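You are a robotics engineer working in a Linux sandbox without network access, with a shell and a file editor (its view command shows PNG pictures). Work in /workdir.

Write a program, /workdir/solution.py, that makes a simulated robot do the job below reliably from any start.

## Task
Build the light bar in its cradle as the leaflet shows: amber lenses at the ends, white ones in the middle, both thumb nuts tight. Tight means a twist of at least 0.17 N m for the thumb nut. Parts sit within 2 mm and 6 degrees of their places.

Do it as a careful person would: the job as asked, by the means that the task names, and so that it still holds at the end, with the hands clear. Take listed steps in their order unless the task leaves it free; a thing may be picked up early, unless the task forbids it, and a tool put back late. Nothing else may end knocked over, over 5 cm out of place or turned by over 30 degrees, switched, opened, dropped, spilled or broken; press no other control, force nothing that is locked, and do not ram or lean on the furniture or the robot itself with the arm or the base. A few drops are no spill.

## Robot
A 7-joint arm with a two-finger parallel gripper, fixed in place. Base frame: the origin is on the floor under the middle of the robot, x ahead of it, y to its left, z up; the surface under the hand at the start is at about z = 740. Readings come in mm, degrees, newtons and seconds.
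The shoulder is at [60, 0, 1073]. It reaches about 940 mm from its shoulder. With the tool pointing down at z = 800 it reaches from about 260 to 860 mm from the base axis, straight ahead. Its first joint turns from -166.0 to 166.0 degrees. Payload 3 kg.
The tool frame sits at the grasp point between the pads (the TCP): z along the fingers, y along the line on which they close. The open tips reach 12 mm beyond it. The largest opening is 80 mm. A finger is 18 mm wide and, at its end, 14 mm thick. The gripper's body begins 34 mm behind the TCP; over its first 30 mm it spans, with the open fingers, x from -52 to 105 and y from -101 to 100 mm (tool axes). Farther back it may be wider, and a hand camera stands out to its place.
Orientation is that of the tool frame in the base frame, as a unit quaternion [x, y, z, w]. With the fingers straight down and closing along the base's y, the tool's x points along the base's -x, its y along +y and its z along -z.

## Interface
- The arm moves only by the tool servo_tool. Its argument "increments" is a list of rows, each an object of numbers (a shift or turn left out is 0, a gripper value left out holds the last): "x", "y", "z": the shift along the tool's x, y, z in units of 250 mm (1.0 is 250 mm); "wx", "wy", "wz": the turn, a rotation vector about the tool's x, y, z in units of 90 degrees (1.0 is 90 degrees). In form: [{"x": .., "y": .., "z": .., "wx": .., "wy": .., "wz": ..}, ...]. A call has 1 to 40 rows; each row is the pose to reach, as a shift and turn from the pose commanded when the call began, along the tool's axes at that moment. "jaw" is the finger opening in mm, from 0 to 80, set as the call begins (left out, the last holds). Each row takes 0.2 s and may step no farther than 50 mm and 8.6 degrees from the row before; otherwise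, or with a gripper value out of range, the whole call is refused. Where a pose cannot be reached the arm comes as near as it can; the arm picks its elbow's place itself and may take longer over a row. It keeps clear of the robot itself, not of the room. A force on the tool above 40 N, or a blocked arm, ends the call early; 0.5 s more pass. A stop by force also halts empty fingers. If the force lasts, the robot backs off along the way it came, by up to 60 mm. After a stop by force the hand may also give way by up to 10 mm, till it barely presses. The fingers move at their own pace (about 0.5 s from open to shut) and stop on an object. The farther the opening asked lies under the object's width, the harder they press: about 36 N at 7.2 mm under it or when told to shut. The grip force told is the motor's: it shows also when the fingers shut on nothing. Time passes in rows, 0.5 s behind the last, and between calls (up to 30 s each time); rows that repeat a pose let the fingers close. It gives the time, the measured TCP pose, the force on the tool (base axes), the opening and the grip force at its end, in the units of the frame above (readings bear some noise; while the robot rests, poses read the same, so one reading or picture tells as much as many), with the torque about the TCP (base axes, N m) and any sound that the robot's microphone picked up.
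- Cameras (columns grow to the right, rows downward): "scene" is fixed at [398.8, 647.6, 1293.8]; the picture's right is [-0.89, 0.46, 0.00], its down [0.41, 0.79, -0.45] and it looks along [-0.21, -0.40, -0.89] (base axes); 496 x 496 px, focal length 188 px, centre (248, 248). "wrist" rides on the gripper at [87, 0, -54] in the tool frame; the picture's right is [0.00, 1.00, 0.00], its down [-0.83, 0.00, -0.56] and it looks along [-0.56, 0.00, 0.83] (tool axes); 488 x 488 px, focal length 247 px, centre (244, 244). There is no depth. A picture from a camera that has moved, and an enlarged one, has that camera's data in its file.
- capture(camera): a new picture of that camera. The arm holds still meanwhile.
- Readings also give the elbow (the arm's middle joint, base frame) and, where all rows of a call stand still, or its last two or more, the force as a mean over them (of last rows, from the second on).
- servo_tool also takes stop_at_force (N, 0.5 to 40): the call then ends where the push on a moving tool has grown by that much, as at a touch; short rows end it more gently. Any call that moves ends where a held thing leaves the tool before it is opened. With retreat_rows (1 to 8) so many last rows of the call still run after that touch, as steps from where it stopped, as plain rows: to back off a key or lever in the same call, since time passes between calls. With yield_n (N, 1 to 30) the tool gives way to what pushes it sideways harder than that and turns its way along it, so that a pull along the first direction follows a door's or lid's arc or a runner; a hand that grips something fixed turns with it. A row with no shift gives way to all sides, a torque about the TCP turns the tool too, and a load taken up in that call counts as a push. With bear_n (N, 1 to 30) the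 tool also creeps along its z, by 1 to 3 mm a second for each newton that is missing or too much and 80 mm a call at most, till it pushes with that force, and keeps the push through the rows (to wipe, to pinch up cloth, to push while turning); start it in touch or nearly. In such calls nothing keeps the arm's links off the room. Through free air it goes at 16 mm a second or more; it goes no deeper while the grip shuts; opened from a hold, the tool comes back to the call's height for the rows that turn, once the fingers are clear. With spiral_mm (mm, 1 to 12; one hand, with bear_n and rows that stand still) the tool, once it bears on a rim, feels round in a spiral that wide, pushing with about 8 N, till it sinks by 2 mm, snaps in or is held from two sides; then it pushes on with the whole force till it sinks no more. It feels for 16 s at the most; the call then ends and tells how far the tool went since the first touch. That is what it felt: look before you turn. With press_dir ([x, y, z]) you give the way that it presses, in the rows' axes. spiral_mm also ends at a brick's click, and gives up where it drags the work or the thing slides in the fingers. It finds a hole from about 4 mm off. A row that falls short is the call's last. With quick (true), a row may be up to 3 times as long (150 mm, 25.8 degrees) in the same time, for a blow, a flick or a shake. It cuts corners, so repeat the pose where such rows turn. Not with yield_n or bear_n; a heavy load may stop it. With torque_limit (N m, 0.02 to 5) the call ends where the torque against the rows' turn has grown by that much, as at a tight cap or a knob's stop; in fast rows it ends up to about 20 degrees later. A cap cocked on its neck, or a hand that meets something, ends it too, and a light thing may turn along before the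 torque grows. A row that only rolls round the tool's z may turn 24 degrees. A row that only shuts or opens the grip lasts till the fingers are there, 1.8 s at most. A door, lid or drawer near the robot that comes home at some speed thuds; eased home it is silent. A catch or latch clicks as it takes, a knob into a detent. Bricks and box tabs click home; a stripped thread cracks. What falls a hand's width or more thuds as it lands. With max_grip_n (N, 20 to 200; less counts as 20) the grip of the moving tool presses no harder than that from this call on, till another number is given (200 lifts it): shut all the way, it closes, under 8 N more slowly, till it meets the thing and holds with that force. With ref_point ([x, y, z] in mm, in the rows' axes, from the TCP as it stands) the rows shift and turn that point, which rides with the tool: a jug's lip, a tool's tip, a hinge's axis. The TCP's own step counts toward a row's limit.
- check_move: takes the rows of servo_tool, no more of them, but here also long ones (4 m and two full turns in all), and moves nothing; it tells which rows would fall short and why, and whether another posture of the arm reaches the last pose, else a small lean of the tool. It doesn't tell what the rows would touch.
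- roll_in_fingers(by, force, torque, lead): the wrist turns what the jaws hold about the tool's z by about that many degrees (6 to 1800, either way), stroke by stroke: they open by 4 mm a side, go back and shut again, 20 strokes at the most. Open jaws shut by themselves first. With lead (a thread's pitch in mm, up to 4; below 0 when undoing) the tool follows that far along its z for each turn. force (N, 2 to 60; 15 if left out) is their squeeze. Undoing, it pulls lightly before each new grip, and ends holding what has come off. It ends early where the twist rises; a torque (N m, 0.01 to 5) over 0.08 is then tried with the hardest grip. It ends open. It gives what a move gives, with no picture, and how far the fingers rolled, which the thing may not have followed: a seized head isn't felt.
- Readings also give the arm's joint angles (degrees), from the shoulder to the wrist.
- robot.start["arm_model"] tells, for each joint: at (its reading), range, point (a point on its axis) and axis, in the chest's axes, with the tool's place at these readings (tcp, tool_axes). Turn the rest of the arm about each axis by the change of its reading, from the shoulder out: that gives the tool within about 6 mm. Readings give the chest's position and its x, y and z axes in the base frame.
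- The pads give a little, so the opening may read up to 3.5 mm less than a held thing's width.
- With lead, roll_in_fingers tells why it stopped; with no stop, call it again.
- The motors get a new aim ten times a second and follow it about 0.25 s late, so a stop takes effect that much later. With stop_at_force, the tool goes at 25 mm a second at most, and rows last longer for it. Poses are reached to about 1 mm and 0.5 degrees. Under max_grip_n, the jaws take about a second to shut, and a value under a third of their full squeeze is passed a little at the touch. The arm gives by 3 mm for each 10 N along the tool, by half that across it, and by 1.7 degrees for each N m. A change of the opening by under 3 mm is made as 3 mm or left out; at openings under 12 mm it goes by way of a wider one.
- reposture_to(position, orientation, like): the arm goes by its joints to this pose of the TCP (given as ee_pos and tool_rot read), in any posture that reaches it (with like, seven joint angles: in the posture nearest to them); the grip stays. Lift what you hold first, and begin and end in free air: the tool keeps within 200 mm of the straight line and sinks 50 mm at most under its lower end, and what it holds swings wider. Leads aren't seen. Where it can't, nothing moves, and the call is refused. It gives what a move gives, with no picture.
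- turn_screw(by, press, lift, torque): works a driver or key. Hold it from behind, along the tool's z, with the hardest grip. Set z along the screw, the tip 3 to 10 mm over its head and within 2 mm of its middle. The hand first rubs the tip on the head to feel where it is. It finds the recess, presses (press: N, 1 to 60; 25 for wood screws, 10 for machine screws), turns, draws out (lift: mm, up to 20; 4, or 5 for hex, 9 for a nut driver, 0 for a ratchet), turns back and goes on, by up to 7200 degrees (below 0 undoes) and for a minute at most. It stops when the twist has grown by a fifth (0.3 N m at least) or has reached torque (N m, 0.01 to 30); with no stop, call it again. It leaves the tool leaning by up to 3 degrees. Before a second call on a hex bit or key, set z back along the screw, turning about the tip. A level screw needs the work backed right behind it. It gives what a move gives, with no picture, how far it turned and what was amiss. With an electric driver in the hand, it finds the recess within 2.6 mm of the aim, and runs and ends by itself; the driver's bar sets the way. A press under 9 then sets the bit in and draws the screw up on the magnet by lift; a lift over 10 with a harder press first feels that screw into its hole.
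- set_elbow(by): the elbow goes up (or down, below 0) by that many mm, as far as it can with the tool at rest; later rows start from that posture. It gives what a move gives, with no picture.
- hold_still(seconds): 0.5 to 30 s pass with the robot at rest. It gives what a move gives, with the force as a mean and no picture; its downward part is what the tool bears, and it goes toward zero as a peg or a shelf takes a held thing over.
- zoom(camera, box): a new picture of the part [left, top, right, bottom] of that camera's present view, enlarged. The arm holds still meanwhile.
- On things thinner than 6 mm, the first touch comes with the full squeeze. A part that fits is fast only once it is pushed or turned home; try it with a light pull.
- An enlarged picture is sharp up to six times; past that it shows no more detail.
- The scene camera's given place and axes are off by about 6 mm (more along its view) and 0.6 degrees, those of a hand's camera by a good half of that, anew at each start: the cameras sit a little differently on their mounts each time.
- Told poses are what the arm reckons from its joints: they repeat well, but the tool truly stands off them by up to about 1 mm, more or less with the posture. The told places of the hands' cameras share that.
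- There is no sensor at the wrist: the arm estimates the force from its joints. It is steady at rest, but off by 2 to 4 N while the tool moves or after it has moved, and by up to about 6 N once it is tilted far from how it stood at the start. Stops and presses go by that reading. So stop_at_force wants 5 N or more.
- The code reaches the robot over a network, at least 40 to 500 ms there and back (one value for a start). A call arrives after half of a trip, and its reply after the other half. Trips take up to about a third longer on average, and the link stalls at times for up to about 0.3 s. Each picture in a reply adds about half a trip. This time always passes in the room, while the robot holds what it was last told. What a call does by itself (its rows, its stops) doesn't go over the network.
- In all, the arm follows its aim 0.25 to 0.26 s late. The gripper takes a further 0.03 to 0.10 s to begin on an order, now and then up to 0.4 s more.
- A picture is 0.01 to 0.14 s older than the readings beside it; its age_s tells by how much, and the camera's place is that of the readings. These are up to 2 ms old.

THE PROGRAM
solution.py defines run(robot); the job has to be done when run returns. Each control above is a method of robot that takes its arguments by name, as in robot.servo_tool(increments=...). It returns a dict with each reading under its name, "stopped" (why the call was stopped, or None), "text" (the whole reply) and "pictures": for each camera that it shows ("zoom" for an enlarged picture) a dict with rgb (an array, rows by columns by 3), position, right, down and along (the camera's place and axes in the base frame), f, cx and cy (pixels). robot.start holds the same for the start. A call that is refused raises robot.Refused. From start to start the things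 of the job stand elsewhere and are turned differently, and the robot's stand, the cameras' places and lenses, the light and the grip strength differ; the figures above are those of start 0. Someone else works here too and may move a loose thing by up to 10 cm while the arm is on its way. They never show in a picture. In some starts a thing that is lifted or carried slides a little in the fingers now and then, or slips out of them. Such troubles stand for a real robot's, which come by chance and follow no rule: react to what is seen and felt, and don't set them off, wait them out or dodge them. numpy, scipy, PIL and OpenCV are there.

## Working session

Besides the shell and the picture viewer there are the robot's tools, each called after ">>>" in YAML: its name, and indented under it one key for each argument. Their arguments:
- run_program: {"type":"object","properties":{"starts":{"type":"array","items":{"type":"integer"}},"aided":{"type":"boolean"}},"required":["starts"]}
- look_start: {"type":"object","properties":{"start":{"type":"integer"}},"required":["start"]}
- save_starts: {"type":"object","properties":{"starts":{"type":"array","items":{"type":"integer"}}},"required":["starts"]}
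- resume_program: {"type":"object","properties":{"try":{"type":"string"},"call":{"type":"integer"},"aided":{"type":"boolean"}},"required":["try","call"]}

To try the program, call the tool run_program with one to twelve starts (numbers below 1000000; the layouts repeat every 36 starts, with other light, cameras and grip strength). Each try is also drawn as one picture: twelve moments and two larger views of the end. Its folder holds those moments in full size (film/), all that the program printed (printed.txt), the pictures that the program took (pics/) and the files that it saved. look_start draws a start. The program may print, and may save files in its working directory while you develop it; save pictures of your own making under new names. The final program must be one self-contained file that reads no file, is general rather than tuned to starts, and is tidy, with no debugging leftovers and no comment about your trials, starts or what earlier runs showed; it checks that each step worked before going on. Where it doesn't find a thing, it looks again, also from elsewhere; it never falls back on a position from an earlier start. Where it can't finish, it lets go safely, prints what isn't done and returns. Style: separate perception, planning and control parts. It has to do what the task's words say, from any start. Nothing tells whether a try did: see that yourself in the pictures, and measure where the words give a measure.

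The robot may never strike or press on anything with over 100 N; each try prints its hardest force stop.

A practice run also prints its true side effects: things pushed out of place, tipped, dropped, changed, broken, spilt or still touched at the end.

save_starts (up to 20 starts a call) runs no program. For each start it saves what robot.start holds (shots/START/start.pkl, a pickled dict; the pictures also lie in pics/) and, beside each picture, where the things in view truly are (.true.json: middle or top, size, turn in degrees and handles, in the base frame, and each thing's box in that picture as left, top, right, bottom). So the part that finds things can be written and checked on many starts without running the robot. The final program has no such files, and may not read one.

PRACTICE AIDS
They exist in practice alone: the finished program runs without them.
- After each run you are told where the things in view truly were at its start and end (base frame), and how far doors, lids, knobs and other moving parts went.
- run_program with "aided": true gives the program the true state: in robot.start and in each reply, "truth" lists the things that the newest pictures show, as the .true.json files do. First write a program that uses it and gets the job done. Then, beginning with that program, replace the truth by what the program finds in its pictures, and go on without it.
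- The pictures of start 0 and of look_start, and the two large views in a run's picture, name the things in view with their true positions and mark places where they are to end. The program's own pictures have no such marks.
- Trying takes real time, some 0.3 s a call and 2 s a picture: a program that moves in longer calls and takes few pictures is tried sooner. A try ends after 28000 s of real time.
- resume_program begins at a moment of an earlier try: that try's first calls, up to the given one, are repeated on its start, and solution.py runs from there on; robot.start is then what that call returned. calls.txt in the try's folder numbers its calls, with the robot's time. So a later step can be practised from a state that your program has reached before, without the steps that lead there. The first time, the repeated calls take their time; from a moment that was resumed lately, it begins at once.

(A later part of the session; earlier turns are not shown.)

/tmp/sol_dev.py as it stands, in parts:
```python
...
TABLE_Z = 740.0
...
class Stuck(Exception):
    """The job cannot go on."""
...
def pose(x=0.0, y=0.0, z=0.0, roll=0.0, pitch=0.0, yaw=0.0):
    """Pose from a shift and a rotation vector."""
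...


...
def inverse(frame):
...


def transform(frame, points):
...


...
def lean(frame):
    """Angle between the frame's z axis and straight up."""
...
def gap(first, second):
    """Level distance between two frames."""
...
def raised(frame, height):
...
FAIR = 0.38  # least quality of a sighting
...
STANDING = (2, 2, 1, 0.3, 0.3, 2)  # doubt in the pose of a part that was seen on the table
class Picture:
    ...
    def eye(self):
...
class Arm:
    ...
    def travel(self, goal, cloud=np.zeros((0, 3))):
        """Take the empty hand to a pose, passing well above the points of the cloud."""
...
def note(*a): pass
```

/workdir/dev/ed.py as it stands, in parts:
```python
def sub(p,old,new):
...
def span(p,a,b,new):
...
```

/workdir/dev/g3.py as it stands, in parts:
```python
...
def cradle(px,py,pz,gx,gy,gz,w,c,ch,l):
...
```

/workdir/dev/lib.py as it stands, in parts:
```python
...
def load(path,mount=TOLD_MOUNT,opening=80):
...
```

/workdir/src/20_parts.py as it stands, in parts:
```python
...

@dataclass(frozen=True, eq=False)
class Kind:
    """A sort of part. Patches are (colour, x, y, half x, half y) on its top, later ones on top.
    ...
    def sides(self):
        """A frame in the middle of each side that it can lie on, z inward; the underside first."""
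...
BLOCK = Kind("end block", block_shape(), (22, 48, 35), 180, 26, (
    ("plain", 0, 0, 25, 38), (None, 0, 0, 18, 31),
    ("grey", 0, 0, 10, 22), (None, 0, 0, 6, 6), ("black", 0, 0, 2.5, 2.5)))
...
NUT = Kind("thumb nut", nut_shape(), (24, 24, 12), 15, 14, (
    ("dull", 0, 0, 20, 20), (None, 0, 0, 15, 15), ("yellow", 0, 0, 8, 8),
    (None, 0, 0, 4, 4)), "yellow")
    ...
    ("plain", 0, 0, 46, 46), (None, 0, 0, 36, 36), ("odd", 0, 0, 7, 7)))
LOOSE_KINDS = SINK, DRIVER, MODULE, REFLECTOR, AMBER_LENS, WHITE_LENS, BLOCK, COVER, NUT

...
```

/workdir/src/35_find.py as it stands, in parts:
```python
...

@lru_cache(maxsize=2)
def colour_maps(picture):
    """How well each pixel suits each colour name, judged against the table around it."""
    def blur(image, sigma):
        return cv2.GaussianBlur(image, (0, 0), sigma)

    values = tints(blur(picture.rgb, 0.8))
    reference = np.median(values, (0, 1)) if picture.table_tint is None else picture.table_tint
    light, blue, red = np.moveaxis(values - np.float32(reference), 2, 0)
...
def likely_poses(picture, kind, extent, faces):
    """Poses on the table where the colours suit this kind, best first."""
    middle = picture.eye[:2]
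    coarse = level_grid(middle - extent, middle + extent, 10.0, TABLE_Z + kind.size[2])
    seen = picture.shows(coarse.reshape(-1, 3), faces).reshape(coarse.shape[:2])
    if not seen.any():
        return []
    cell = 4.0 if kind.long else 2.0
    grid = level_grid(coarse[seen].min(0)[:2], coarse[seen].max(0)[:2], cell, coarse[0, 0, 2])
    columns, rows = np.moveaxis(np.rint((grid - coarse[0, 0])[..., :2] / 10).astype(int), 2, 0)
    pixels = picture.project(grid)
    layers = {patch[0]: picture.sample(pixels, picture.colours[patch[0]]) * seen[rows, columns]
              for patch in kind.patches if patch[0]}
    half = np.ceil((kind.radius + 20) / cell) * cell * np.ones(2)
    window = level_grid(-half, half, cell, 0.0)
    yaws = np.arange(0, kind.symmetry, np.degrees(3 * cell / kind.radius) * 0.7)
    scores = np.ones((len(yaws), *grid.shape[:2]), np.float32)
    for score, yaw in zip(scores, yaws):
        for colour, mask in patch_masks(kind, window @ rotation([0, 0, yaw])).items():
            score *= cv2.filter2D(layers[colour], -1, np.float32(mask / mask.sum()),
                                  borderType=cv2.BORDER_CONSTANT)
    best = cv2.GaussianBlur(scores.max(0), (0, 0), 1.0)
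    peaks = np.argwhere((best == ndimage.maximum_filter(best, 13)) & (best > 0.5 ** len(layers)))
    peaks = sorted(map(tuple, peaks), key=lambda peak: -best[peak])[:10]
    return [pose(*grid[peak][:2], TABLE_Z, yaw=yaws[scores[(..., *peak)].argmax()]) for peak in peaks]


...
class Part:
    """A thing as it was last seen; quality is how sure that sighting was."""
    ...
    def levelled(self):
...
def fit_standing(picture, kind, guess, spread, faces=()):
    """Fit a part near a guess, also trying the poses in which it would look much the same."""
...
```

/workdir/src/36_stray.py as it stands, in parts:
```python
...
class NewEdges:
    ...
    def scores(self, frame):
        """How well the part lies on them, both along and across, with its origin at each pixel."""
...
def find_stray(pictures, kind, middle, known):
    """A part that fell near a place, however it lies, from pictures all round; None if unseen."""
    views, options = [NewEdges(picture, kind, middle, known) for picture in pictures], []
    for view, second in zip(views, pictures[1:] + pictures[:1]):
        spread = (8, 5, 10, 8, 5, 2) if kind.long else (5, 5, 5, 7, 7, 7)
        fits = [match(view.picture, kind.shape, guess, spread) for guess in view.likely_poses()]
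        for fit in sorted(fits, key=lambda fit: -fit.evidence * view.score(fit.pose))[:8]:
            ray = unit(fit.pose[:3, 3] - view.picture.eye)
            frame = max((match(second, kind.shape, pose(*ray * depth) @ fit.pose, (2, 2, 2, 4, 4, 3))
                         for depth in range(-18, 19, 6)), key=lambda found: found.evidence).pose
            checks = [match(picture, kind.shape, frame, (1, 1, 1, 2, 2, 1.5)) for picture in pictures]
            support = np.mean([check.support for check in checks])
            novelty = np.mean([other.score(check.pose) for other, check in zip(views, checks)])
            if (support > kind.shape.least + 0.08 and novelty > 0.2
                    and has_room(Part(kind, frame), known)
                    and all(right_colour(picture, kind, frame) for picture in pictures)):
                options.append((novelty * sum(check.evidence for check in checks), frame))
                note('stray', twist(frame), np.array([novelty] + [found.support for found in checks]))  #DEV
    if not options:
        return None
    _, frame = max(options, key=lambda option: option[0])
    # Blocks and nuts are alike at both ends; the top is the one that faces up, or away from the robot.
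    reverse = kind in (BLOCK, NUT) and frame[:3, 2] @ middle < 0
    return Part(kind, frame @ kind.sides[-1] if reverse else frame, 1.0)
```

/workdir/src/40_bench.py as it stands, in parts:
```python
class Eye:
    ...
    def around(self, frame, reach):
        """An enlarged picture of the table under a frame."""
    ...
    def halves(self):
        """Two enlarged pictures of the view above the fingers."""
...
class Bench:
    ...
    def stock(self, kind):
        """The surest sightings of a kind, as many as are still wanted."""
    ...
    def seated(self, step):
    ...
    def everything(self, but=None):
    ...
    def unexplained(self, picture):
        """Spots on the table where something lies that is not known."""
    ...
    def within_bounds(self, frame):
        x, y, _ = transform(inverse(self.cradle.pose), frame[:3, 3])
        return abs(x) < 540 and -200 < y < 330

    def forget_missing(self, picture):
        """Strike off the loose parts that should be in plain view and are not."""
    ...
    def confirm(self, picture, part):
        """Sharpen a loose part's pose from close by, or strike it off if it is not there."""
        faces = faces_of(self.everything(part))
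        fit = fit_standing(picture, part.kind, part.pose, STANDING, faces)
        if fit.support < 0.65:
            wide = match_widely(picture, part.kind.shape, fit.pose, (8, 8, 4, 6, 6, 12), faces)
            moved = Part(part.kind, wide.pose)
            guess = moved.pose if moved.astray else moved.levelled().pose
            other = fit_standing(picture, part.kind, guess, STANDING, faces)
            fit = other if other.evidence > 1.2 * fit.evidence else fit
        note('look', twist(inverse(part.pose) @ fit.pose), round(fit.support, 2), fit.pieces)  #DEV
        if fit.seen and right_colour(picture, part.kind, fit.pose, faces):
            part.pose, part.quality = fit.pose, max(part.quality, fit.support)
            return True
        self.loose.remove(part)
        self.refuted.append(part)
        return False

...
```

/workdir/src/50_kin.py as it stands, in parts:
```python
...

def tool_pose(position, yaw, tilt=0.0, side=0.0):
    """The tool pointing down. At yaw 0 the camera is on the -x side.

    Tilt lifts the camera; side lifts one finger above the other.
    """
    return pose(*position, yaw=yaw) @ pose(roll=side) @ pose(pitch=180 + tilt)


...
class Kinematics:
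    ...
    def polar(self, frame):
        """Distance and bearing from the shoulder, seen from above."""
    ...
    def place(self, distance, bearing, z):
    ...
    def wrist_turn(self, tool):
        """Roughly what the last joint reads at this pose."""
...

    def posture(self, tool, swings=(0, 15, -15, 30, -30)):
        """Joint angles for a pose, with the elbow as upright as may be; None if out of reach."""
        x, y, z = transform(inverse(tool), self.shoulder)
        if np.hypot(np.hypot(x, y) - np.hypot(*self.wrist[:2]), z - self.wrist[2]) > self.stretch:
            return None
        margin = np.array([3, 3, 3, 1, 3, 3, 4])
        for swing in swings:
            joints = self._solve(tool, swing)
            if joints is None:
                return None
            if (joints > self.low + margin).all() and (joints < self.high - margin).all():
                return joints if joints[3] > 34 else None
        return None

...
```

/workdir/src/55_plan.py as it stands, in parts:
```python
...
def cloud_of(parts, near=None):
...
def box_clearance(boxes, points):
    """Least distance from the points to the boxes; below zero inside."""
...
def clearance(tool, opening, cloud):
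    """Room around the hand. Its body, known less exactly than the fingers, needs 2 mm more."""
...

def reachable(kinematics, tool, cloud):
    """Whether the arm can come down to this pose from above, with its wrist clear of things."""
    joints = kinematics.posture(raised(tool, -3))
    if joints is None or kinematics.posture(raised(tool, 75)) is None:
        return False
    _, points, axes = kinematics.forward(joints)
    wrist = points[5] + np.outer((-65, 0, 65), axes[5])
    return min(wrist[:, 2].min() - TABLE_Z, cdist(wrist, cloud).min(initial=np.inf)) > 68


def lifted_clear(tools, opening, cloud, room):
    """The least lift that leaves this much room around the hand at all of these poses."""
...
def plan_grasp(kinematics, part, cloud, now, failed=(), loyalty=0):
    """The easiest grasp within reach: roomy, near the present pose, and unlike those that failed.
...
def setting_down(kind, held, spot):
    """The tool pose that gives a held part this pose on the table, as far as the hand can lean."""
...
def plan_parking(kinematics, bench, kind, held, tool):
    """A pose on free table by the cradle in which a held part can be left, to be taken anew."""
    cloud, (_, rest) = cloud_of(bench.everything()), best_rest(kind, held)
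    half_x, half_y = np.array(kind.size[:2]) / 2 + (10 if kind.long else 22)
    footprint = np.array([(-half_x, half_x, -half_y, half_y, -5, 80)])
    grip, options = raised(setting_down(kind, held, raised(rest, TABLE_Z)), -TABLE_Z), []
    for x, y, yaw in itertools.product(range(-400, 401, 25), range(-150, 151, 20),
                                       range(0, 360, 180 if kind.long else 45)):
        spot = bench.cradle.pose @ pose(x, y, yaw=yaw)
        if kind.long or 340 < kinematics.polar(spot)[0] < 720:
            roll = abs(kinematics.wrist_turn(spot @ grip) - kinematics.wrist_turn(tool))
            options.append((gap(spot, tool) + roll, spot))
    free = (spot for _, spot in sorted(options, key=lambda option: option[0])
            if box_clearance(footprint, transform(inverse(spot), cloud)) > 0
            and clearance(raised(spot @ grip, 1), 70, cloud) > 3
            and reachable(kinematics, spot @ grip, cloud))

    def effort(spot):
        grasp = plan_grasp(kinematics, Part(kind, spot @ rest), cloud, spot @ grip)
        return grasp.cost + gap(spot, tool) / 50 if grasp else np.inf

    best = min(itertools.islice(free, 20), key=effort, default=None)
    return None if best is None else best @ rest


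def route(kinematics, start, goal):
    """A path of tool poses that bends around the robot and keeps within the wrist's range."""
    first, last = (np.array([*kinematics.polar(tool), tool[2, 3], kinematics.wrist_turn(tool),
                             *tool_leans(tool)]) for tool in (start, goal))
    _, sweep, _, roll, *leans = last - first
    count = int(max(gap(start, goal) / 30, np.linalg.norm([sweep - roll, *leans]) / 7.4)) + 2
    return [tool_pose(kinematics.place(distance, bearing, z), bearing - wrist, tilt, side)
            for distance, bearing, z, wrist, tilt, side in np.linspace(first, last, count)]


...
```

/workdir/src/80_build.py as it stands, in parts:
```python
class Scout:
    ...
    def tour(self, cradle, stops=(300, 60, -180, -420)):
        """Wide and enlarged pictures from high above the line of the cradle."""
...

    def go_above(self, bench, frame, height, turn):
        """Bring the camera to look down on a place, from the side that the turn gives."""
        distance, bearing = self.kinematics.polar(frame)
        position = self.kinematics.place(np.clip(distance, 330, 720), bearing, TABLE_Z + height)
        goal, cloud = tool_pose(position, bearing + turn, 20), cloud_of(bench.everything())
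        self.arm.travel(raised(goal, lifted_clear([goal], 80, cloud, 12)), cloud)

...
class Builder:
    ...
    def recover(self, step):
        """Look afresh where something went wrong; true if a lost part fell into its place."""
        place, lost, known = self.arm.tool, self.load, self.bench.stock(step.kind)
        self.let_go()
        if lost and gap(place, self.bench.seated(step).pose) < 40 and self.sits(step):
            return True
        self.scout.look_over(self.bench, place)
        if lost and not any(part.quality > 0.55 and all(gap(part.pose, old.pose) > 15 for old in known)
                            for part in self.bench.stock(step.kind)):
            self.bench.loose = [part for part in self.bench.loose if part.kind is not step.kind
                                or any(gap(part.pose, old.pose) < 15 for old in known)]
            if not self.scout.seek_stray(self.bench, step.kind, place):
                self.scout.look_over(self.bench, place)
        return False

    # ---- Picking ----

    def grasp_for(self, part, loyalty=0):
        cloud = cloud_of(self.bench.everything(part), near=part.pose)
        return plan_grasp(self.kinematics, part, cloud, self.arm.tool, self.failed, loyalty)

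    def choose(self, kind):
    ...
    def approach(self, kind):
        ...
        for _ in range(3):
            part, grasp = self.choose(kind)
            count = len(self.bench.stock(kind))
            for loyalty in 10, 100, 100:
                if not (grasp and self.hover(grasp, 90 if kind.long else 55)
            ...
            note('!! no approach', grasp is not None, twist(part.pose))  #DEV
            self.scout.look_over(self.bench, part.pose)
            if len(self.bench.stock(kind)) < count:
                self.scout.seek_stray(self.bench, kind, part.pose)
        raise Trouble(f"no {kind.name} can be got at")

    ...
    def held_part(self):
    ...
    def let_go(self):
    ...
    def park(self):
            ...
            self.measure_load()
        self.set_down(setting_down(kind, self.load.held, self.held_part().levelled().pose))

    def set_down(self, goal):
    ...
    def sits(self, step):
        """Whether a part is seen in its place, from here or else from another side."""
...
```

```bash
cd /workdir/dev && cat > /tmp/e.py <<'E'
from ed import *
sub('20_parts.py','''LOOSE_KINDS =''','''REVERSIBLE = BLOCK, NUT  # alike at both ends
LOOSE_KINDS =''')
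sub('36_stray.py','''    # Blocks and nuts are alike at both ends; the top is the one that faces up, or away from the robot.
    reverse = kind in (BLOCK, NUT) and''','''    # Of two like ends, the one that faces up or away from the robot is taken for the top.
    reverse = kind in REVERSIBLE and''')
sub('35_find.py','''    best = cv2.GaussianBlur(scores.max(0), (0, 0), 1.0)
''','''    best = blur(scores.max(0), 1.0) + 0.01 * blur(scores.max(0), 6.0)
''')
sub('35_find.py','''    def blur(image, sigma):
        return cv2.GaussianBlur(image, (0, 0), sigma)

''','')
sub('35_find.py','''@lru_cache(maxsize=2)''','''def blur(image, sigma):
    return cv2.GaussianBlur(image, (0, 0), sigma)


@lru_cache(maxsize=2)''')
sub('40_bench.py','abs(x) < 540 and','-510 < x < 540 and')
sub('40_bench.py','''            guess = moved.pose if moved.astray else moved.levelled().pose
            other = fit_standing(picture, part.kind, guess, STANDING, faces)
            fit = other if other.evidence > 1.2 * fit.evidence else fit
''','''            guesses = [moved.pose if moved.astray else moved.levelled().pose]
            guesses += [] if part.kind in REVERSIBLE else [fit.pose @ part.kind.sides[-1]]
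            for guess in guesses:
                other = fit_standing(picture, part.kind, guess, STANDING, faces)
                fit = other if other.evidence > 1.2 * fit.evidence else fit
''')
span('80_build.py','    def go_above(','@dataclass\nclass Load','''    def go_above(self, bench, frame, height, turn, tilt=20):
        """Bring the camera to look down on a place, from the side that the turn gives."""
        distance, bearing = self.kinematics.polar(frame)
        position = self.kinematics.place(np.clip(distance, 330, 720), bearing, TABLE_Z + height)
        goal, cloud = tool_pose(position, bearing + turn, tilt), cloud_of(bench.everything())
        self.arm.travel(raised(goal, lifted_clear([goal], 80, cloud, 12)), cloud)

    def look_over(self, bench, frame):
        """Bring the table around a place up to date. Gives the nearest spots with unknown things."""
        self.go_above(bench, frame, 220, 180 * (self.kinematics.polar(frame)[0] > 480))
        wide = self.eye.wide()
        bench.forget_missing(wide)
        bench.spot([wide], self.eye.halves() + [self.eye.around(frame, 130)])
        return sorted(bench.unexplained(wide), key=lambda spot: gap(spot, frame))[:2]

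    def seek_stray(self, bench, kind, frames):
        """Look from three sides at place after place for a part that fell; true if it was found."""
        known = bench.built + [part for part in bench.loose if part.quality > FAIR]
        for frame in frames:
            pictures = []
            for turn in -100, 20, 140:
                self.go_above(bench, frame, 240 if kind.long else 150, turn, 20 * kind.long)
                pictures.append(self.eye.around(frame, kind.radius + 75))
            part = find_stray(pictures, kind, np.r_[frame[:2, 3], TABLE_Z + 30], known)
            note('!! seek', frame[:2, 3], part and (transform(part.pose, (0, 0, kind.size[2] / 2)), round(lean(part.pose))))  #DEV
            if part:
                bench.loose.append(part if part.astray else part.levelled())
                return True
        return False

    def track_down(self, bench, kind, frame):
        """Find a part that has left this place: standing near by, toppled, or lying on others."""
        known = bench.stock(kind)
        spots = self.look_over(bench, frame)
        new = [part for part in bench.loose
               if part.kind is kind and all(gap(part.pose, old.pose) > 15 for old in known)]
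        if not any(part.quality > 0.55 for part in new):
            bench.loose = [part for part in bench.loose if part not in new]
            spots += [part.pose for part in new if gap(part.pose, frame) > 50]
            if not self.seek_stray(bench, kind, [*spots, frame]):
                bench.loose += new

    def search(self, bench, kind):
        """Look over the table from afar, then from nearer, then over the bar, till a part turns up."""
        bench.spot(*self.tour(bench.cradle.pose, (380, 190, 0, -190, -380, -520)))
        spots = []
        for x, y in ((400, 170), (400, -80), (200, -120), (0, -120), (-200, -120), (-400, -80),
                     (-400, 170), (-200, 100), (0, 100), (200, 100)):
            if not bench.stock(kind):
                spots += [spot for spot in self.look_over(bench, bench.cradle.pose @ pose(x, y))
                          if all(gap(spot, other) > 40 for other in spots)]
        spots += [bench.bar @ pose(x) for x in (0, -140, 140)]
        if not (bench.stock(kind) or self.seek_stray(bench, kind, spots)):
            raise Stuck(f"no {kind.name} is to be found")


''')
span('80_build.py','        place, lost, known =','    # ---- Picking','''        place, lost = self.arm.tool, self.load
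        self.let_go()
        if not lost:
            self.scout.look_over(self.bench, place)
        elif gap(place, self.bench.seated(step).pose) < 40 and self.sits(step):
            return True
        else:
            self.scout.track_down(self.bench, step.kind, place)
        return False

''')
sub('80_build.py','''            self.scout.look_over(self.bench, part.pose)
            if len(self.bench.stock(kind)) < count:
                self.scout.seek_stray(self.bench, kind, part.pose)
''','''            if part in self.bench.loose:
                self.scout.look_over(self.bench, part.pose)
            else:
                self.scout.track_down(self.bench, kind, part.pose)
''')
sub('80_build.py','''            count = len(self.bench.stock(kind))
''','')
sub('80_build.py','''        self.set_down(setting_down(kind, self.load.held, self.held_part().levelled().pose))
''','''        goal = setting_down(kind, self.load.held, self.held_part().levelled().pose)
        self.set_down(raised(goal, lifted_clear([goal], 70, cloud_of(self.bench.everything()), 0)))
''')
sub('50_kin.py','def posture(self, tool, swings=(0, 15, -15, 30, -30)):','def posture(self, tool, swings=SWINGS):')
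sub('50_kin.py','def tool_pose(','''SWINGS = 0, 15, -15, 30, -30  # of the elbow, from upright


def tool_pose(''')
span('55_plan.py','def reachable','    _, points, axes','''def reachable(kinematics, tool, cloud, swings=SWINGS):
    """Whether the arm can come down to this pose from above, with its wrist clear of things."""
    joints = kinematics.posture(raised(tool, -3), swings)
    if joints is None or kinematics.posture(raised(tool, 75), swings) is None:
        return False
''')
span('55_plan.py','    for x, y, yaw in itertools.product(range(-400','def route(','''    for x, y, yaw in itertools.product(range(-450, 451, 25), range(-160, 161, 20),
                                       range(0, 360, 180 if kind.long else 45)):
        spot = bench.cradle.pose @ pose(x, y, yaw=yaw)
        if kind.long or 340 < kinematics.polar(spot)[0] < 720:
            roll = abs(kinematics.wrist_turn(spot @ grip) - kinematics.wrist_turn(tool))
            options.append((gap(spot, tool) + roll, spot))
    options.sort(key=lambda option: option[0])

    def effort(spot):
        grasp = plan_grasp(kinematics, Part(kind, spot @ rest), cloud, spot @ grip)
        return grasp.cost + gap(spot, tool) / 50 if grasp else np.inf

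    for lift, swings in (1, [0]), (11, SWINGS), (31, SWINGS):
        free = (spot for _, spot in options
                if box_clearance(footprint, transform(inverse(spot), cloud)) > 0
                and clearance(raised(spot @ grip, lift), 70, cloud) > 3
                and reachable(kinematics, raised(spot @ grip, lift), cloud, swings))
        best = min(itertools.islice(free, 20), key=effort, default=None)
        if best is not None:
            return best @ rest
    return None


''')
E
PYTHONPATH=. python3 /tmp/e.py; cat t10.py; OMP_NUM_THREADS=1 timeout 560 python3 t10.py 2>&1 | tail -40 | cut -c1-220
```

```text
from lib import *
t=time.time(); print([len(grasp_options(k)) for k in LOOSE_KINDS],[grasp_options(k)[0].width for k in LOOSE_KINDS],time.time()-t)
for s in map(int,sys.argv[1:]) if sys.argv[1:] else range(36):
    K,B=layout(s); line=f'{s}'; t=time.time(); now=tool_pose(transform(B.cradle.pose,(0,0,140)),heading(B.cradle.pose))
    for step in leaflet_steps():
        c=[p for p in B.loose if p.kind is step.kind]
        if c:
            gs=[(plan_grasp(K,p,cloud_of(B.everything(p),p.pose),now,[]),p) for p in c]; g,p=min(gs,key=lambda x:x[0].cost if x[0] else 1e9); B.loose.remove(p)
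            if g is None: line+=f' | NOGRASP {step} r{K.polar(p.pose)[0]:.0f}'
            else:
                cloud=cloud_of(B.everything()); held=inverse(g.tool)@p.pose; h=plan_placing(K,step,B.seated(step).pose,held,g.width,cloud) if not g.awkward else None
                if g.cost>32 or h is None or abs(tool_leans(g.tool)[1])>1 or p.kind.long and g.cost>20: line+=f' | {step.kind.name[:8]} r{K.polar(p.pose)[0]:.0f} {tool_leans(g.tool).round().astype(int)} y{wrap(heading(g.tool)-heading(p.pose),180):.0f} z{g.tool[2,3]-740:.0f} room{clearance(g.tool,g.opening,cloud):.1f} c{g.cost:.0f}'
                if h is None:
                    spot=plan_parking(K,B,p.kind,held,g.tool); line+=' NOPARK' if spot is None else f' park{plan_grasp(K,Part(p.kind,spot),cloud,now,[]).cost:.0f}'
                    if spot is None: continue
                    h=held; goal=raised(setting_down(p.kind,h,spot),30)
                else: goal=raised(B.seated(step).pose,max(step.entry+28,52))@inverse(h)
                path=plan_carry(K,g.tool,goal,p.kind,h,cloud); now=goal
                bad=sum(K.posture(x) is None for x in path)
                if bad or max(x[2,3] for x in path)>900: line+=f' | PATH {step} bad{bad} z{max(x[2,3] for x in path):.0f}'
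        B.done.append(step)
    print(line,f'{time.time()-t:.0f}s',flush=True)
[1152, 8032, 1088, 3840, 1776, 1776, 7936, 1660, 960] [np.float64(56.0), np.float64(44.0), np.float64(40.0), np.float64(42.0), np.float64(42.0), np.float64(42.0), np.float64(48.0), np.float64(56.0), np.float64(23.1829999
0 | LED modu r818 [-20   0] y0 z20 room5.9 c42 park8 | reflecto r839 [-20   0] y0 z16 room11.6 c38 park7 | end bloc r621 [10  0] y90 z33 room6.2 c53 park12 | window c r657 [0 0] y0 z38 room3.1 c25 | PATH window cover bad
1 | reflecto r855 [-20   0] y0 z16 room7.8 c37 park8 | window c r675 [ 0 -4] y0 z31 room4.6 c27 | PATH window cover bad0 z917 2s
2 | heat sin r278 [20  0] y0 z16 room26.1 c27 2s
3 | reflecto r802 [ 0 -4] y-90 z17 room7.9 c26 2s
4 | LED modu r834 [20  0] y60 z16 room8.1 c112 park8 4s
5 1s
6 2s
7 2s
8 | heat sin r282 [10  0] y0 z16 room43.3 c21 | PATH window cover bad0 z904 3s
9 | heat sin r278 [20  0] y0 z16 room34.2 c27 | LED modu r399 [0 0] y-90 z14 room6.3 c34 park7 | reflecto r713 [10  0] y-90 z15 room4.6 c34 3s
10 2s
11 | driver b r248 [20  0] y0 z18 room39.7 c39 4s
12 1s
13 2s
14 2s
15 | LED modu r844 [20  0] y0 z20 room5.6 c39 | PATH reflector at +45 mm bad1 z846 2s
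16 | end bloc r840 [40  0] y-60 z26 room3.2 c136 park8 3s
17 | LED modu r817 [-10   0] y-45 z15 room6.3 c92 park9 3s
18 | PATH amber lens at -97 mm bad0 z928 | PATH white lens at +45 mm bad0 z908 | end bloc r500 [0 0] y-90 z26 room44.0 c36 park9 3s
19 | LED modu r843 [20  0] y0 z16 room38.1 c33 1s
20 | PATH driver block bad1 z840 2s
21 | LED modu r209 [30  0] y0 z17 room5.9 c40 park10 4s
22 | LED modu r687 [0 0] y-90 z18 room6.3 c39 park8 | PATH reflector at +45 mm bad1 z846 | end bloc r645 [-20   0] y0 z26 room13.7 c39 park8 2s
23 2s
24 1s
25 | LED modu r640 [0 0] y90 z14 room11.0 c33 park8 | LED modu r722 [-20   0] y-90 z16 room5.7 c64 park10 | PATH LED module at +97 mm bad1 z897 | end bloc r692 [-30   0] y-90 z30 room5.7 c89 park9 | PATH window cover bad
26 | LED modu r803 [ 0 -4] y0 z17 room2.2 c42 | end bloc r607 [20  4] y0 z26 room5.5 c50 2s
27 | LED modu r583 [20  0] y-45 z16 room3.0 c105 park7 | PATH window cover bad0 z917 6s
28 1s
29 2s
30 | reflecto r862 [30  0] y-0 z17 room13.6 c50 park8 3s
31 | reflecto r823 [0 9] y0 z20 room23.1 c43 park8 2s
32 | LED modu r577 [0 0] y90 z14 room22.4 c33 park9 | PATH window cover bad0 z926 2s
33 | heat sin r298 [ 0 -2] y0 z16 room29.0 c16 2s
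34 1s
35 | driver b r583 [ 0 -4] y0 z18 room4.9 c29 | PATH driver block bad0 z909 | LED modu r849 [30  0] y-45 z17 room10.9 c107 park9 | window c r565 [0 0] y0 z38 room4.1 c21 4s
```

```bash
cd /workdir && ls && ls src dev && wc -l src/*.py && cat dev/mk.sh dev/tail.py dev/drop.py dev/nonut.py
```

```text
dev
pics
runs
shots
solution.py
src
src_v24
start0
view
dev:
base.py
cmp.py
drop.py
e1.py
e2.py
e3.py
e4.py
e5.py
e6.py
e7.py
e8.py
ed.py
g1.py
g2.py
g3.py
g4.py
g5.py
geo.py
lay.pkl
lay2.pkl
lib.py
m.py
mk.sh
mkstray.py
mont.py
nonut.py
probe.py
pv.py
st.py
stat.py
stray.pkl
survey.py
t1.py
t10.py
t11.py
t12.py
t13.py
t14.py
t15.py
t16.py
t17.py
t18.py
t19.py
t2.py
t20.py
t21.py
t22.py
t23.py
t24.py
t25.py
t26.py
t27.py
t28.py
t29.py
t3.py
t30.py
t31.py
t32.py
t33.py
t34.py
t35.py
t36.py
t4.py
t5.py
t6.py
t7.py
t8.py
t9.py
tail.py

src:
00_head.py
10_shape.py
20_parts.py
30_match.py
35_find.py
36_stray.py
38_calib.py
40_bench.py
50_kin.py
55_plan.py
70_arm.py
80_build.py
   90 src/00_head.py
  110 src/10_shape.py
  191 src/20_parts.py
  140 src/30_match.py
  211 src/35_find.py
  115 src/36_stray.py
   44 src/38_calib.py
  165 src/40_bench.py
   92 src/50_kin.py
  344 src/55_plan.py
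  115 src/70_arm.py
  421 src/80_build.py
 2038 total
#!/bin/sh
# mk.sh final | mk.sh [extra tail files]
cd /workdir
if [ "$1" = final ]; then cat src/*.py | grep -v '#DEV$' > solution.py; else cat src/*.py dev/tail.py "$@" > solution.py; fi
python3 -m py_compile solution.py && rm -rf __pycache__

# ---- dev tail ----
import pickle,time as _time,io
np.set_printoptions(precision=2,suppress=True,linewidth=170)
LOG=open('log.txt','w'); T0=_time.time(); CALLS=[0]; PICS=[]
QUIET={'time_s','tool_rot','joint angles','elbow','chest position','chest axes',"joints allow a turn about the tool's z of",'truth','mean force'}
def note(*a): print(f'[{CALLS[0]} p{len(PICS)}]',*a,file=LOG,flush=True)
def state(a,tag): r=a.reading; note('   ',tag,r['ee_pos'],'F',r['force'],'w',r['gripper_width'],r['finger_force'],(r['stopped'] or '')[:18])
KINDS={k.name:k for k in LOOSE_KINDS+(LEAFLET,SURROUNDINGS)}
def checkpoint(b):
    note('==',b.todo[0],'t',b.arm.reading['time_s'],'real',round(_time.time()-T0))
    P=lambda ps:[(p.kind.name,p.pose,p.quality) for p in ps]
    pickle.dump(dict(mount=b.eye.mount,tint=b.eye.table_tint,cradle=b.bench.cradle.pose,bar=b.bench.bar,scenery=P(b.bench.scenery),loose=P(b.bench.loose),done=len(b.bench.done),aim=b.arm.aim,
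        reading={k:v for k,v in b.arm.reading.items() if k not in('pictures','truth')}),open(f'ck{CALLS[0]:03d}.pkl','wb'))
class Proxy:
    def __init__(s,r): s.r=r; s.start=r.start; s.Refused=r.Refused
    def __getattr__(s,n):
        def f(**k):
            CALLS[0]+=1; out=getattr(s.r,n)(**k)
            if out.get('pictures'):
                PICS.append(1)
                if 'truth' in out: print(len(PICS),[(t['name'],t['centre'],t.get('yaw'),t.get('tilt')) for t in out['truth']],file=open('truth.txt','a'))
            for l in out['text'].split('\n'):
                if any(w in l.lower() for w in('sound','heard','thud','crack','click')): note('!! sound',l)
            return out
        return f
def restore(robot,path):
    c=pickle.load(open(path,'rb')); robot=Proxy(robot); robot.start=pickle.load(open('/workdir/shots/0/start.pkl','rb')); b=Builder(robot); CALLS[0]=int(path[-7:-4])
    b.eye.mount,b.eye.table_tint=c['mount'],c['tint']; b.bench=B=Bench(c['cradle'],list(b.todo)); B.bar=c['bar']
    B.scenery,B.loose=([Part(KINDS[n],p,q) for n,p,q in c[k]] for k in('scenery','loose')); B.done=b.todo[:c['done']]; b.todo=b.todo[c['done']:]
    b.arm.reading,b.arm.aim=c['reading'],c['aim']; return b
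_run=run
def run(robot):
    _run(Proxy(robot)); note('== end real',round(_time.time()-T0))

import os
START=int(os.getcwd().split('start')[-1]); RNG=np.random.default_rng(START+1000*int(os.getcwd().split('/')[-1][:3]))
_carry=Builder.carry
def carry(b,goal):
    far=gap(b.arm.aim,goal)>100 and gap(goal,b.bench.seated(b.todo[0]).pose)<40
    if far and len(b.bench.done)>=SKIP[START%len(SKIP)] and RNG.random()<PDROP:
        path=subdivide([b.arm.aim]+plan_carry(b.kinematics,b.arm.aim,goal,b.load.kind,b.load.held,cloud_of(b.bench.everything())),4,8)
        d=RNG.uniform(0,DMAX); i=[gap(p,goal)<=d for p in path].index(True)
        b.arm.follow(path[:i][::-8][::-1]+[path[i]]); b.arm.follow([b.arm.aim@pose(pitch=RNG.uniform(-5,5))]); b.arm.jaws(b.arm.opening+5); b.arm.jaws(b.load.width-10)
        r=b.eye.robot.capture(camera='scene').get('truth',[])+b.eye.robot.capture(camera='wrist').get('truth',[])
        ts=sorted((t for t in r if b.load.kind.name.lower() in t['name']),key=lambda t:np.linalg.norm(np.array(t['centre'][:2])-b.arm.tool[:2,3]))
        note('!! DROP',b.load.kind.name,round(d),{str((transform(inverse(b.bench.bar),t['centre']).round().tolist(),t.get('yaw'),t.get('tilt'))) for t in ts[:3]})
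        b.check_grip()
    _carry(b,goal)
Builder.carry=carry
PDROP=0.4; DMAX=60; SKIP=[0,3,6,9,12,14]

Builder.tighten=lambda s,st: None
```

```bash
cd /workdir && cat src/80_build.py
```

```text
class Scout:
    """Takes the empty hand about to look at the table."""

    def __init__(self, robot, kinematics, arm, eye):
        self.robot, self.kinematics, self.arm, self.eye = robot, kinematics, arm, eye

    def find_cradle(self):
        for picture in self._overviews():
            cradle = self._cradle_in([picture])
            if cradle is not None:
                return cradle
        raise Stuck("the cradle is nowhere to be seen")

    def _cradle_in(self, pictures, otherwise=None):
        """The cradle's rough pose, with y pointing away from the robot."""
        found = [part for picture in pictures for part in find(picture, CRADLE, extent=900.0)]
        best = max(found, key=lambda part: part.quality, default=None)
        if best is None or best.quality < FAIR:
            return otherwise
        across = self.kinematics.polar(best.pose)[1] - 90
        note('rough cradle', twist(best.pose), best.quality)  #DEV
        return pose(*best.pose[:2, 3], TABLE_Z, yaw=across + wrap(heading(best.pose) - across, 180))

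    def _overviews(self):
        yield Picture(self.robot.start["pictures"]["scene"])
        yield self.eye.wide()
        self.arm.rise(TABLE_Z + 300)
        start = self.arm.tool
        for turn in -90, 0, 90, 180:
            self.arm.swing(tool_pose(start[:3, 3], self.kinematics.polar(start)[1] + turn))
            yield self.eye.wide()
            yield Picture(self.robot.capture(camera="scene")["pictures"]["scene"])

    def tour(self, cradle, stops=(300, 60, -180, -420)):
        """Wide and enlarged pictures from high above the line of the cradle."""
        wides, halves = [], []
        self.arm.rise(TABLE_Z + 290)
        places = [cradle @ pose(x) for x in stops]
        if gap(places[0], self.arm.tool) > gap(places[-1], self.arm.tool):
            places.reverse()
        for distance, bearing in map(self.kinematics.polar, places):
            position = self.kinematics.place(min(distance, 700), bearing, TABLE_Z + 290)
            self.arm.travel(tool_pose(position, heading(cradle) + 180, 20))
            wides.append(self.eye.wide())
            halves += self.eye.halves()
        return wides, halves

    def calibrate_camera(self, cradle):
        """Look at the fingers and, from three sides, at the cradle. Gives the cradle's pose."""
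        finger_views, cradle_views = [], []
        for turn, x, z in (180, 60, 140), (90, 0, 160), (0, -60, 140):
            self.arm.travel(tool_pose(transform(cradle, (x, 0, z)), heading(cradle) + turn))
            for opening in (20, 80) if len(finger_views) < 2 else ():
                self.arm.jaws(opening)
                span = [(20, -opening / 2 - 25, 0), (-20, opening / 2 + 25, 0)]
                picture = self.eye.close(transform(self.arm.tool, span))
                fit = match_fingers(picture)
                note('fingers', fit.support)  #DEV
                if fit.support > 0.6:
                    finger_views.append((picture, fit))
                    self.eye.mount = inverse(fit.pose) @ picture.camera
            picture = self.eye.close(corners(Part(CRADLE, cradle), 15))
            fit = match_widely(picture, CRADLE.shape, cradle, (10, 10, 4, 1, 1, 2))
            note('cradle', fit.support, fit.pieces)  #DEV
            if fit.seen:
                cradle_views.append((picture, fit))
                cradle = pose(*fit.pose[:2, 3], TABLE_Z, yaw=heading(fit.pose))
        if not cradle_views or len(finger_views + cradle_views) < 3:
            raise Stuck("the hand camera could not be calibrated")
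        self.eye.mount, cradle = calibrate(finger_views, cradle_views)
        self.eye.table_tint = table_tint([picture for picture, _ in cradle_views], cradle)
        note('mount', twist(inverse(TOLD_MOUNT) @ self.eye.mount), twist(cradle), abs(calibrate.errors[12:]).max())  #DEV
        return cradle

    def explore(self, steps):
        cradle = self.find_cradle()
        views = self.tour(cradle)
        bench = Bench(self.calibrate_camera(self._cradle_in(views[0], cradle)), steps)
        wides, halves = ([self.eye.picture(view.data) for view in group] for group in views)
        leaflet = find_leaflet(wides, bench.cradle.pose)
        bench.scenery += [leaflet] if leaflet.quality > 10 else []
        bench.spot(wides, halves)
        return bench

    def go_above(self, bench, frame, height, turn, tilt=20):
        """Bring the camera to look down on a place, from the side that the turn gives."""
        distance, bearing = self.kinematics.polar(frame)
        position = self.kinematics.place(np.clip(distance, 330, 720), bearing, TABLE_Z + height)
        goal, cloud = tool_pose(position, bearing + turn, tilt), cloud_of(bench.everything())
        self.arm.travel(raised(goal, lifted_clear([goal], 80, cloud, 12)), cloud)

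    def look_over(self, bench, frame):
        """Bring the table around a place up to date. Gives the nearest spots with unknown things."""
        self.go_above(bench, frame, 220, 180 * (self.kinematics.polar(frame)[0] > 480))
        wide = self.eye.wide()
        bench.forget_missing(wide)
        bench.spot([wide], self.eye.halves() + [self.eye.around(frame, 130)])
        return sorted(bench.unexplained(wide), key=lambda spot: gap(spot, frame))[:2]

    def seek_stray(self, bench, kind, frames):
        """Look from three sides at place after place for a part that fell; true if it was found."""
        known = bench.built + [part for part in bench.loose if part.quality > FAIR]
        for frame in frames:
            pictures = []
            for turn in -100, 20, 140:
                self.go_above(bench, frame, 240 if kind.long else 150, turn, 20 * kind.long)
                pictures.append(self.eye.around(frame, kind.radius + 75))
            part = find_stray(pictures, kind, np.r_[frame[:2, 3], TABLE_Z + 30], known)
            note('!! seek', frame[:2, 3], part and (transform(part.pose, (0, 0, kind.size[2] / 2)), round(lean(part.pose))))  #DEV
            if part:
                bench.loose.append(part if part.astray else part.levelled())
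                return True
        return False

    def track_down(self, bench, kind, frame):
        """Find a part that has left this place: standing near by, toppled, or lying on others."""
        known = bench.stock(kind)
        spots = self.look_over(bench, frame)
        new = [part for part in bench.loose
               if part.kind is kind and all(gap(part.pose, old.pose) > 15 for old in known)]
        if not any(part.quality > 0.55 for part in new):
            bench.loose = [part for part in bench.loose if part not in new]
            spots += [part.pose for part in new if gap(part.pose, frame) > 50]
            if not self.seek_stray(bench, kind, [*spots, frame]):
                bench.loose += new

    def search(self, bench, kind):
        """Look over the table from afar, then from nearer, then over the bar, till a part turns up."""
        bench.spot(*self.tour(bench.cradle.pose, (380, 190, 0, -190, -380, -520)))
        spots = []
        for x, y in ((400, 170), (400, -80), (200, -120), (0, -120), (-200, -120), (-400, -80),
                     (-400, 170), (-200, 100), (0, 100), (200, 100)):
            if not bench.stock(kind):
                spots += [spot for spot in self.look_over(bench, bench.cradle.pose @ pose(x, y))
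                          if all(gap(spot, other) > 40 for other in spots)]
        spots += [bench.bar @ pose(x) for x in (0, -140, 140)]
        if not (bench.stock(kind) or self.seek_stray(bench, kind, spots)):
            raise Stuck(f"no {kind.name} is to be found")


@dataclass
class Load:
    """What the fingers hold; held is its pose in the tool frame."""
    kind: Kind
    held: np.ndarray
    width: float
    awkward: bool


class Builder:
    """Works through the leaflet, checking each step before the next."""

    def __init__(self, robot):
        self.kinematics = Kinematics(robot.start)
        self.arm = Arm(robot, self.kinematics)
        self.eye = Eye(robot, self.arm)
        self.scout = Scout(robot, self.kinematics, self.arm, self.eye)
        self.todo, self.failed = leaflet_steps(), []
        self.bench = self.load = None

    def build(self):
        self.bench = self.bench or self.scout.explore(list(self.todo))
        for _ in range(len(self.todo) + 6):
            checkpoint(self)  #DEV
            if self.todo[0].kind is COVER:
                self.inspect()
            step = self.todo[0]
            self.fit(step)
            self.bench.done.append(step)
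            if step.kind is NUT:
                self.tighten(step)
            self.todo.pop(0)
            if not self.todo:
                return
        raise Stuck("parts keep coming out of their places")

    def fit(self, step):
        self.failed = []
        for _ in range(10):
            try:
                if not self.load:
                    self.pick(*self.approach(step.kind))
                    if not self.load.awkward and self.place(step):
                        return
                self.park()
            except Trouble as trouble:
                print(f"{step}: {trouble}")
                note('!! trouble', trouble)  #DEV
                if not (self.load and self.arm.holding) and self.recover(step):
                    return
        raise Stuck(f"the {step} could not be fitted")

    def recover(self, step):
        """Look afresh where something went wrong; true if a lost part fell into its place."""
        place, lost = self.arm.tool, self.load
        self.let_go()
        if not lost:
            self.scout.look_over(self.bench, place)
        elif gap(place, self.bench.seated(step).pose) < 40 and self.sits(step):
            return True
        else:
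            self.scout.track_down(self.bench, step.kind, place)
        return False

    # ---- Picking ----

    def grasp_for(self, part, loyalty=0):
        cloud = cloud_of(self.bench.everything(part), near=part.pose)
        return plan_grasp(self.kinematics, part, cloud, self.arm.tool, self.failed, loyalty)

    def choose(self, kind):
        """The part to take, and its grasp: one that fell on something, or else the easiest."""
        if not self.bench.stock(kind):
            self.scout.search(self.bench, kind)
        return min(((part, self.grasp_for(part)) for part in self.bench.stock(kind)),
                   key=lambda pair: pair[1].cost - 1000 * pair[0].astray if pair[1] else np.inf)

    def approach(self, kind):
        """Hover over a part and see it from close by. Gives the part and the grasp for it."""
        for _ in range(3):
            part, grasp = self.choose(kind)
            for loyalty in 10, 100, 100:
                if not (grasp and self.hover(grasp, 90 if kind.long else 55)
                        and self.bench.confirm(self.eye.close(corners(part, 25)), part)):
                    break
                grasp = self.grasp_for(part, loyalty)
                if grasp and angle_between(self.arm.tool, grasp.tool) < 8:
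                    return part, grasp
            note('!! no approach', grasp is not None, twist(part.pose))  #DEV
            if part in self.bench.loose:
                self.scout.look_over(self.bench, part.pose)
            else:
                self.scout.track_down(self.bench, kind, part.pose)
        raise Trouble(f"no {kind.name} can be got at")

    def hover(self, grasp, height):
        cloud, goal = cloud_of(self.bench.everything()), raised(grasp.tool, height)
        arrived = self.arm.travel(raised(goal, lifted_clear([goal], 80, cloud, 6)), cloud)
        self.failed += [] if arrived else [grasp.tool]
        return arrived

    def pick(self, part, grasp):
        note('grasp', part.pose[:2, 3], round(self.kinematics.polar(part.pose)[0]), 'leans', tool_leans(grasp.tool).round(), round(grasp.opening), round(grasp.cost), grasp.awkward)  #DEV
        self.failed.append(grasp.tool)
        if not self.arm.follow(plan_descent(part, grasp.tool), jaw=grasp.opening, stop_at_force=8):
            if np.linalg.norm(self.arm.tool[:3, 3] - grasp.tool[:3, 3]) > 2.5:
                raise Trouble("the fingers did not get down to the part")
            self.arm.follow([raised(self.arm.tool, 1.5)])
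        squeeze = (min(grasp.width, *part.kind.size[:2]) if grasp.awkward else grasp.width) - 10
        self.arm.jaws(squeeze) or self.arm.jaws(squeeze)
        state(self.arm, 'shut')  #DEV
        if not self.arm.holding or self.arm.opening > grasp.width + 3:
            raise Trouble("the fingers did not close on the part")
        self.failed.pop()
        self.bench.loose.remove(part)
        held = squared(part.kind, inverse(self.arm.tool) @ part.pose, self.arm.opening)
        self.load = Load(part.kind, held, self.arm.opening, grasp.awkward)

    # ---- Carrying ----

    def held_part(self):
        return Part(self.load.kind, self.arm.tool @ self.load.held, 1.0)

    def check_grip(self):
        if not self.arm.holding:
            raise Trouble("the part slipped out of the fingers")

    def carry(self, goal):
        for _ in range(2):
            arrived = self.arm.follow(plan_carry(
                self.kinematics, self.arm.aim, goal, self.load.kind, self.load.held,
                cloud_of(self.bench.everything())))
            self.check_grip()
            if arrived:
                return
        raise Trouble("the arm was stopped while carrying")

    def measure_load(self, *also):
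        """See how the part sits in the fingers, in a picture that also holds these points."""
        picture = self.eye.close(np.concatenate([corners(self.held_part(), 12), *also]))
        for spread in (4, 3, 4, 4, 6, 3), (9, 3, 9, 8, 18, 6):
            fit = match_widely(picture, self.load.kind.shape, picture.tool @ self.load.held, spread,
                               faces_of(self.bench.built))
            note('held', twist(inverse(picture.tool @ self.load.held) @ fit.pose), round(fit.support, 2), fit.pieces)  #DEV
            if fit.seen:
                self.load.held = inverse(picture.tool) @ fit.pose
                return picture
        self.arm.follow([], pause=1)
        self.check_grip()
        raise Trouble("the part is not seen in the fingers")

    def open_and_rise(self):
        opening = min(max(self.load.width if self.load else 0, self.arm.opening) + 9, 80.0)
        self.arm.rise(max(TRAVEL_Z, self.arm.aim[2, 3] + 2), pause=3, jaw=opening)

    def let_go(self):
        self.open_and_rise()
        self.load = None

    def park(self):
        """Set the held part down on the table."""
        kind = self.load.kind
        spot = plan_parking(self.kinematics, self.bench, kind, self.load.held, self.arm.tool)
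        if spot is None:
            raise Stuck("there is no room to set a part down")
        note('!! park', spot[:3, 3])  #DEV
        self.carry(raised(setting_down(kind, self.load.held, spot), 30))
        with suppress(Trouble):
            self.measure_load()
        goal = setting_down(kind, self.load.held, self.held_part().levelled().pose)
        self.set_down(raised(goal, lifted_clear([goal], 70, cloud_of(self.bench.everything()), 0)))

    def set_down(self, goal):
        self.arm.follow([raised(goal, height) for height in range(10, -5, -2)], stop_at_force=8)
        self.bench.enter(self.held_part().levelled())
        self.let_go()

    # ---- Placing ----

    def place(self, step):
        """Seat the held part and let go; false if it has to be taken in another way first."""
        seat = self.bench.seated(step).pose
        for wobble in (0.8 * (step.kind is COVER), 0.8, 1.2, 1.6):
            if not self.turn_to_fit(step, seat):
                return False
            self.carry(raised(seat, max(step.entry + 28, 52)) @ inverse(self.load.held))
            picture = self.measure_load(corners(self.bench.seated(step), 30))
            seat = self.bench.measure_seat(picture, step, self.held_part())
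            hovering = self.load.held
            if not self.turn_to_fit(step, seat):
                return False
            if not np.allclose(hovering, self.load.held):
                continue
            self.arm.follow(plan_entry(step, seat, self.load.held, wobble),
                            stop_at_force=8 + 4 * wobble)
            state(self.arm, 'in')  #DEV
            self.check_grip()
            self.measure_load()
            note('seated', twist(inverse(seat) @ self.held_part().pose))  #DEV
            if is_home(step.kind, inverse(seat) @ self.held_part().pose):
                break
            note('!! not in')  #DEV
        else:
            return False
        self.open_and_rise()
        if not self.sits(step):
            raise Trouble("the part does not sit in its place")
        self.load = None
        return True

    def turn_to_fit(self, step, seat):
        held = plan_placing(self.kinematics, step, seat, self.load.held, self.load.width,
                            cloud_of(self.bench.everything()))
        if held is not None:
            self.load.held = held
        return held is not None

    def placed_offset(self, step):
        return self.bench.measure_placed(self.eye.close(corners(self.bench.seated(step), 20)), step)

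    def sits(self, step):
        """Whether a part is seen in its place, from here or else from another side."""
        for turn in None, 0, 90 if step.x > 0 else -90:
            if turn is not None:
                note('!! look again')  #DEV
                self.scout.go_above(self.bench, self.bench.seated(step).pose, 130, turn)
            if is_home(step.kind, self.placed_offset(step)):
                return True
        return False

    def inspect(self):
        """A last look at the open bar; a part that has come out of its place is to be redone."""
        self.scout.go_above(self.bench, self.bench.bar, 170, 0)
        picture = self.eye.close(corners(self.bench.cradle))
        for step in self.bench.done[::-1]:
            if step.kind in (DRIVER, AMBER_LENS, WHITE_LENS, BLOCK):
                if not (is_home(step.kind, self.bench.measure_placed(picture, step))
                        or self.sits(step)):
                    self.bench.done.remove(step)
                    self.todo.insert(0, step)
                    self.scout.seek_stray(self.bench, step.kind, self.bench.seated(step).pose)

    def tighten(self, step):
        """Run a thumb nut down its stud till it is on the cover and has twice borne the twist."""
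        stop, borne = "", 0
        for _ in range(14):
            offset = self.placed_offset(step)
            if offset is None:
                raise Stuck("the thumb nut is not on its stud")
            borne += "torque asked for" in stop and offset[2, 3] < 1.5
            if borne == 2:
                return
            middle = transform(self.bench.seated(step).pose @ offset, (0, 0, TIP_REACH + 2.5))
            grip = tool_pose(middle, heading(self.arm.aim))
            self.arm.follow([grip], stop_at_force=8)
            stop = self.arm.roll(by=1800, force=60, torque=NUT_TORQUE, lead=PITCH)
            note('roll', [l for l in self.arm.reading['text'].split('\n') if l.split(':')[0] not in QUIET])  #DEV
        raise Stuck("the thumb nut does not come tight")

    def withdraw(self):
        """Leave nothing in the fingers and take the hand clear of the work."""
        with suppress(Trouble, Stuck):
            if self.load and self.arm.holding:
                self.park()
        if self.load and self.arm.holding:
            self.set_down(raised(self.arm.aim, TABLE_Z - self.held_part().pose[2, 3]))
        self.let_go()
        self.arm.rise(TABLE_Z + 220)


def run(robot):
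    builder = Builder(robot)
    try:
        builder.build()
    except (Stuck, robot.Refused) as reason:
        print(f"Stopped: {reason}. Not done: {', '.join(map(str, builder.todo))}.")
    else:
        print("The light bar is built and both thumb nuts are tight.")
    builder.withdraw()
```

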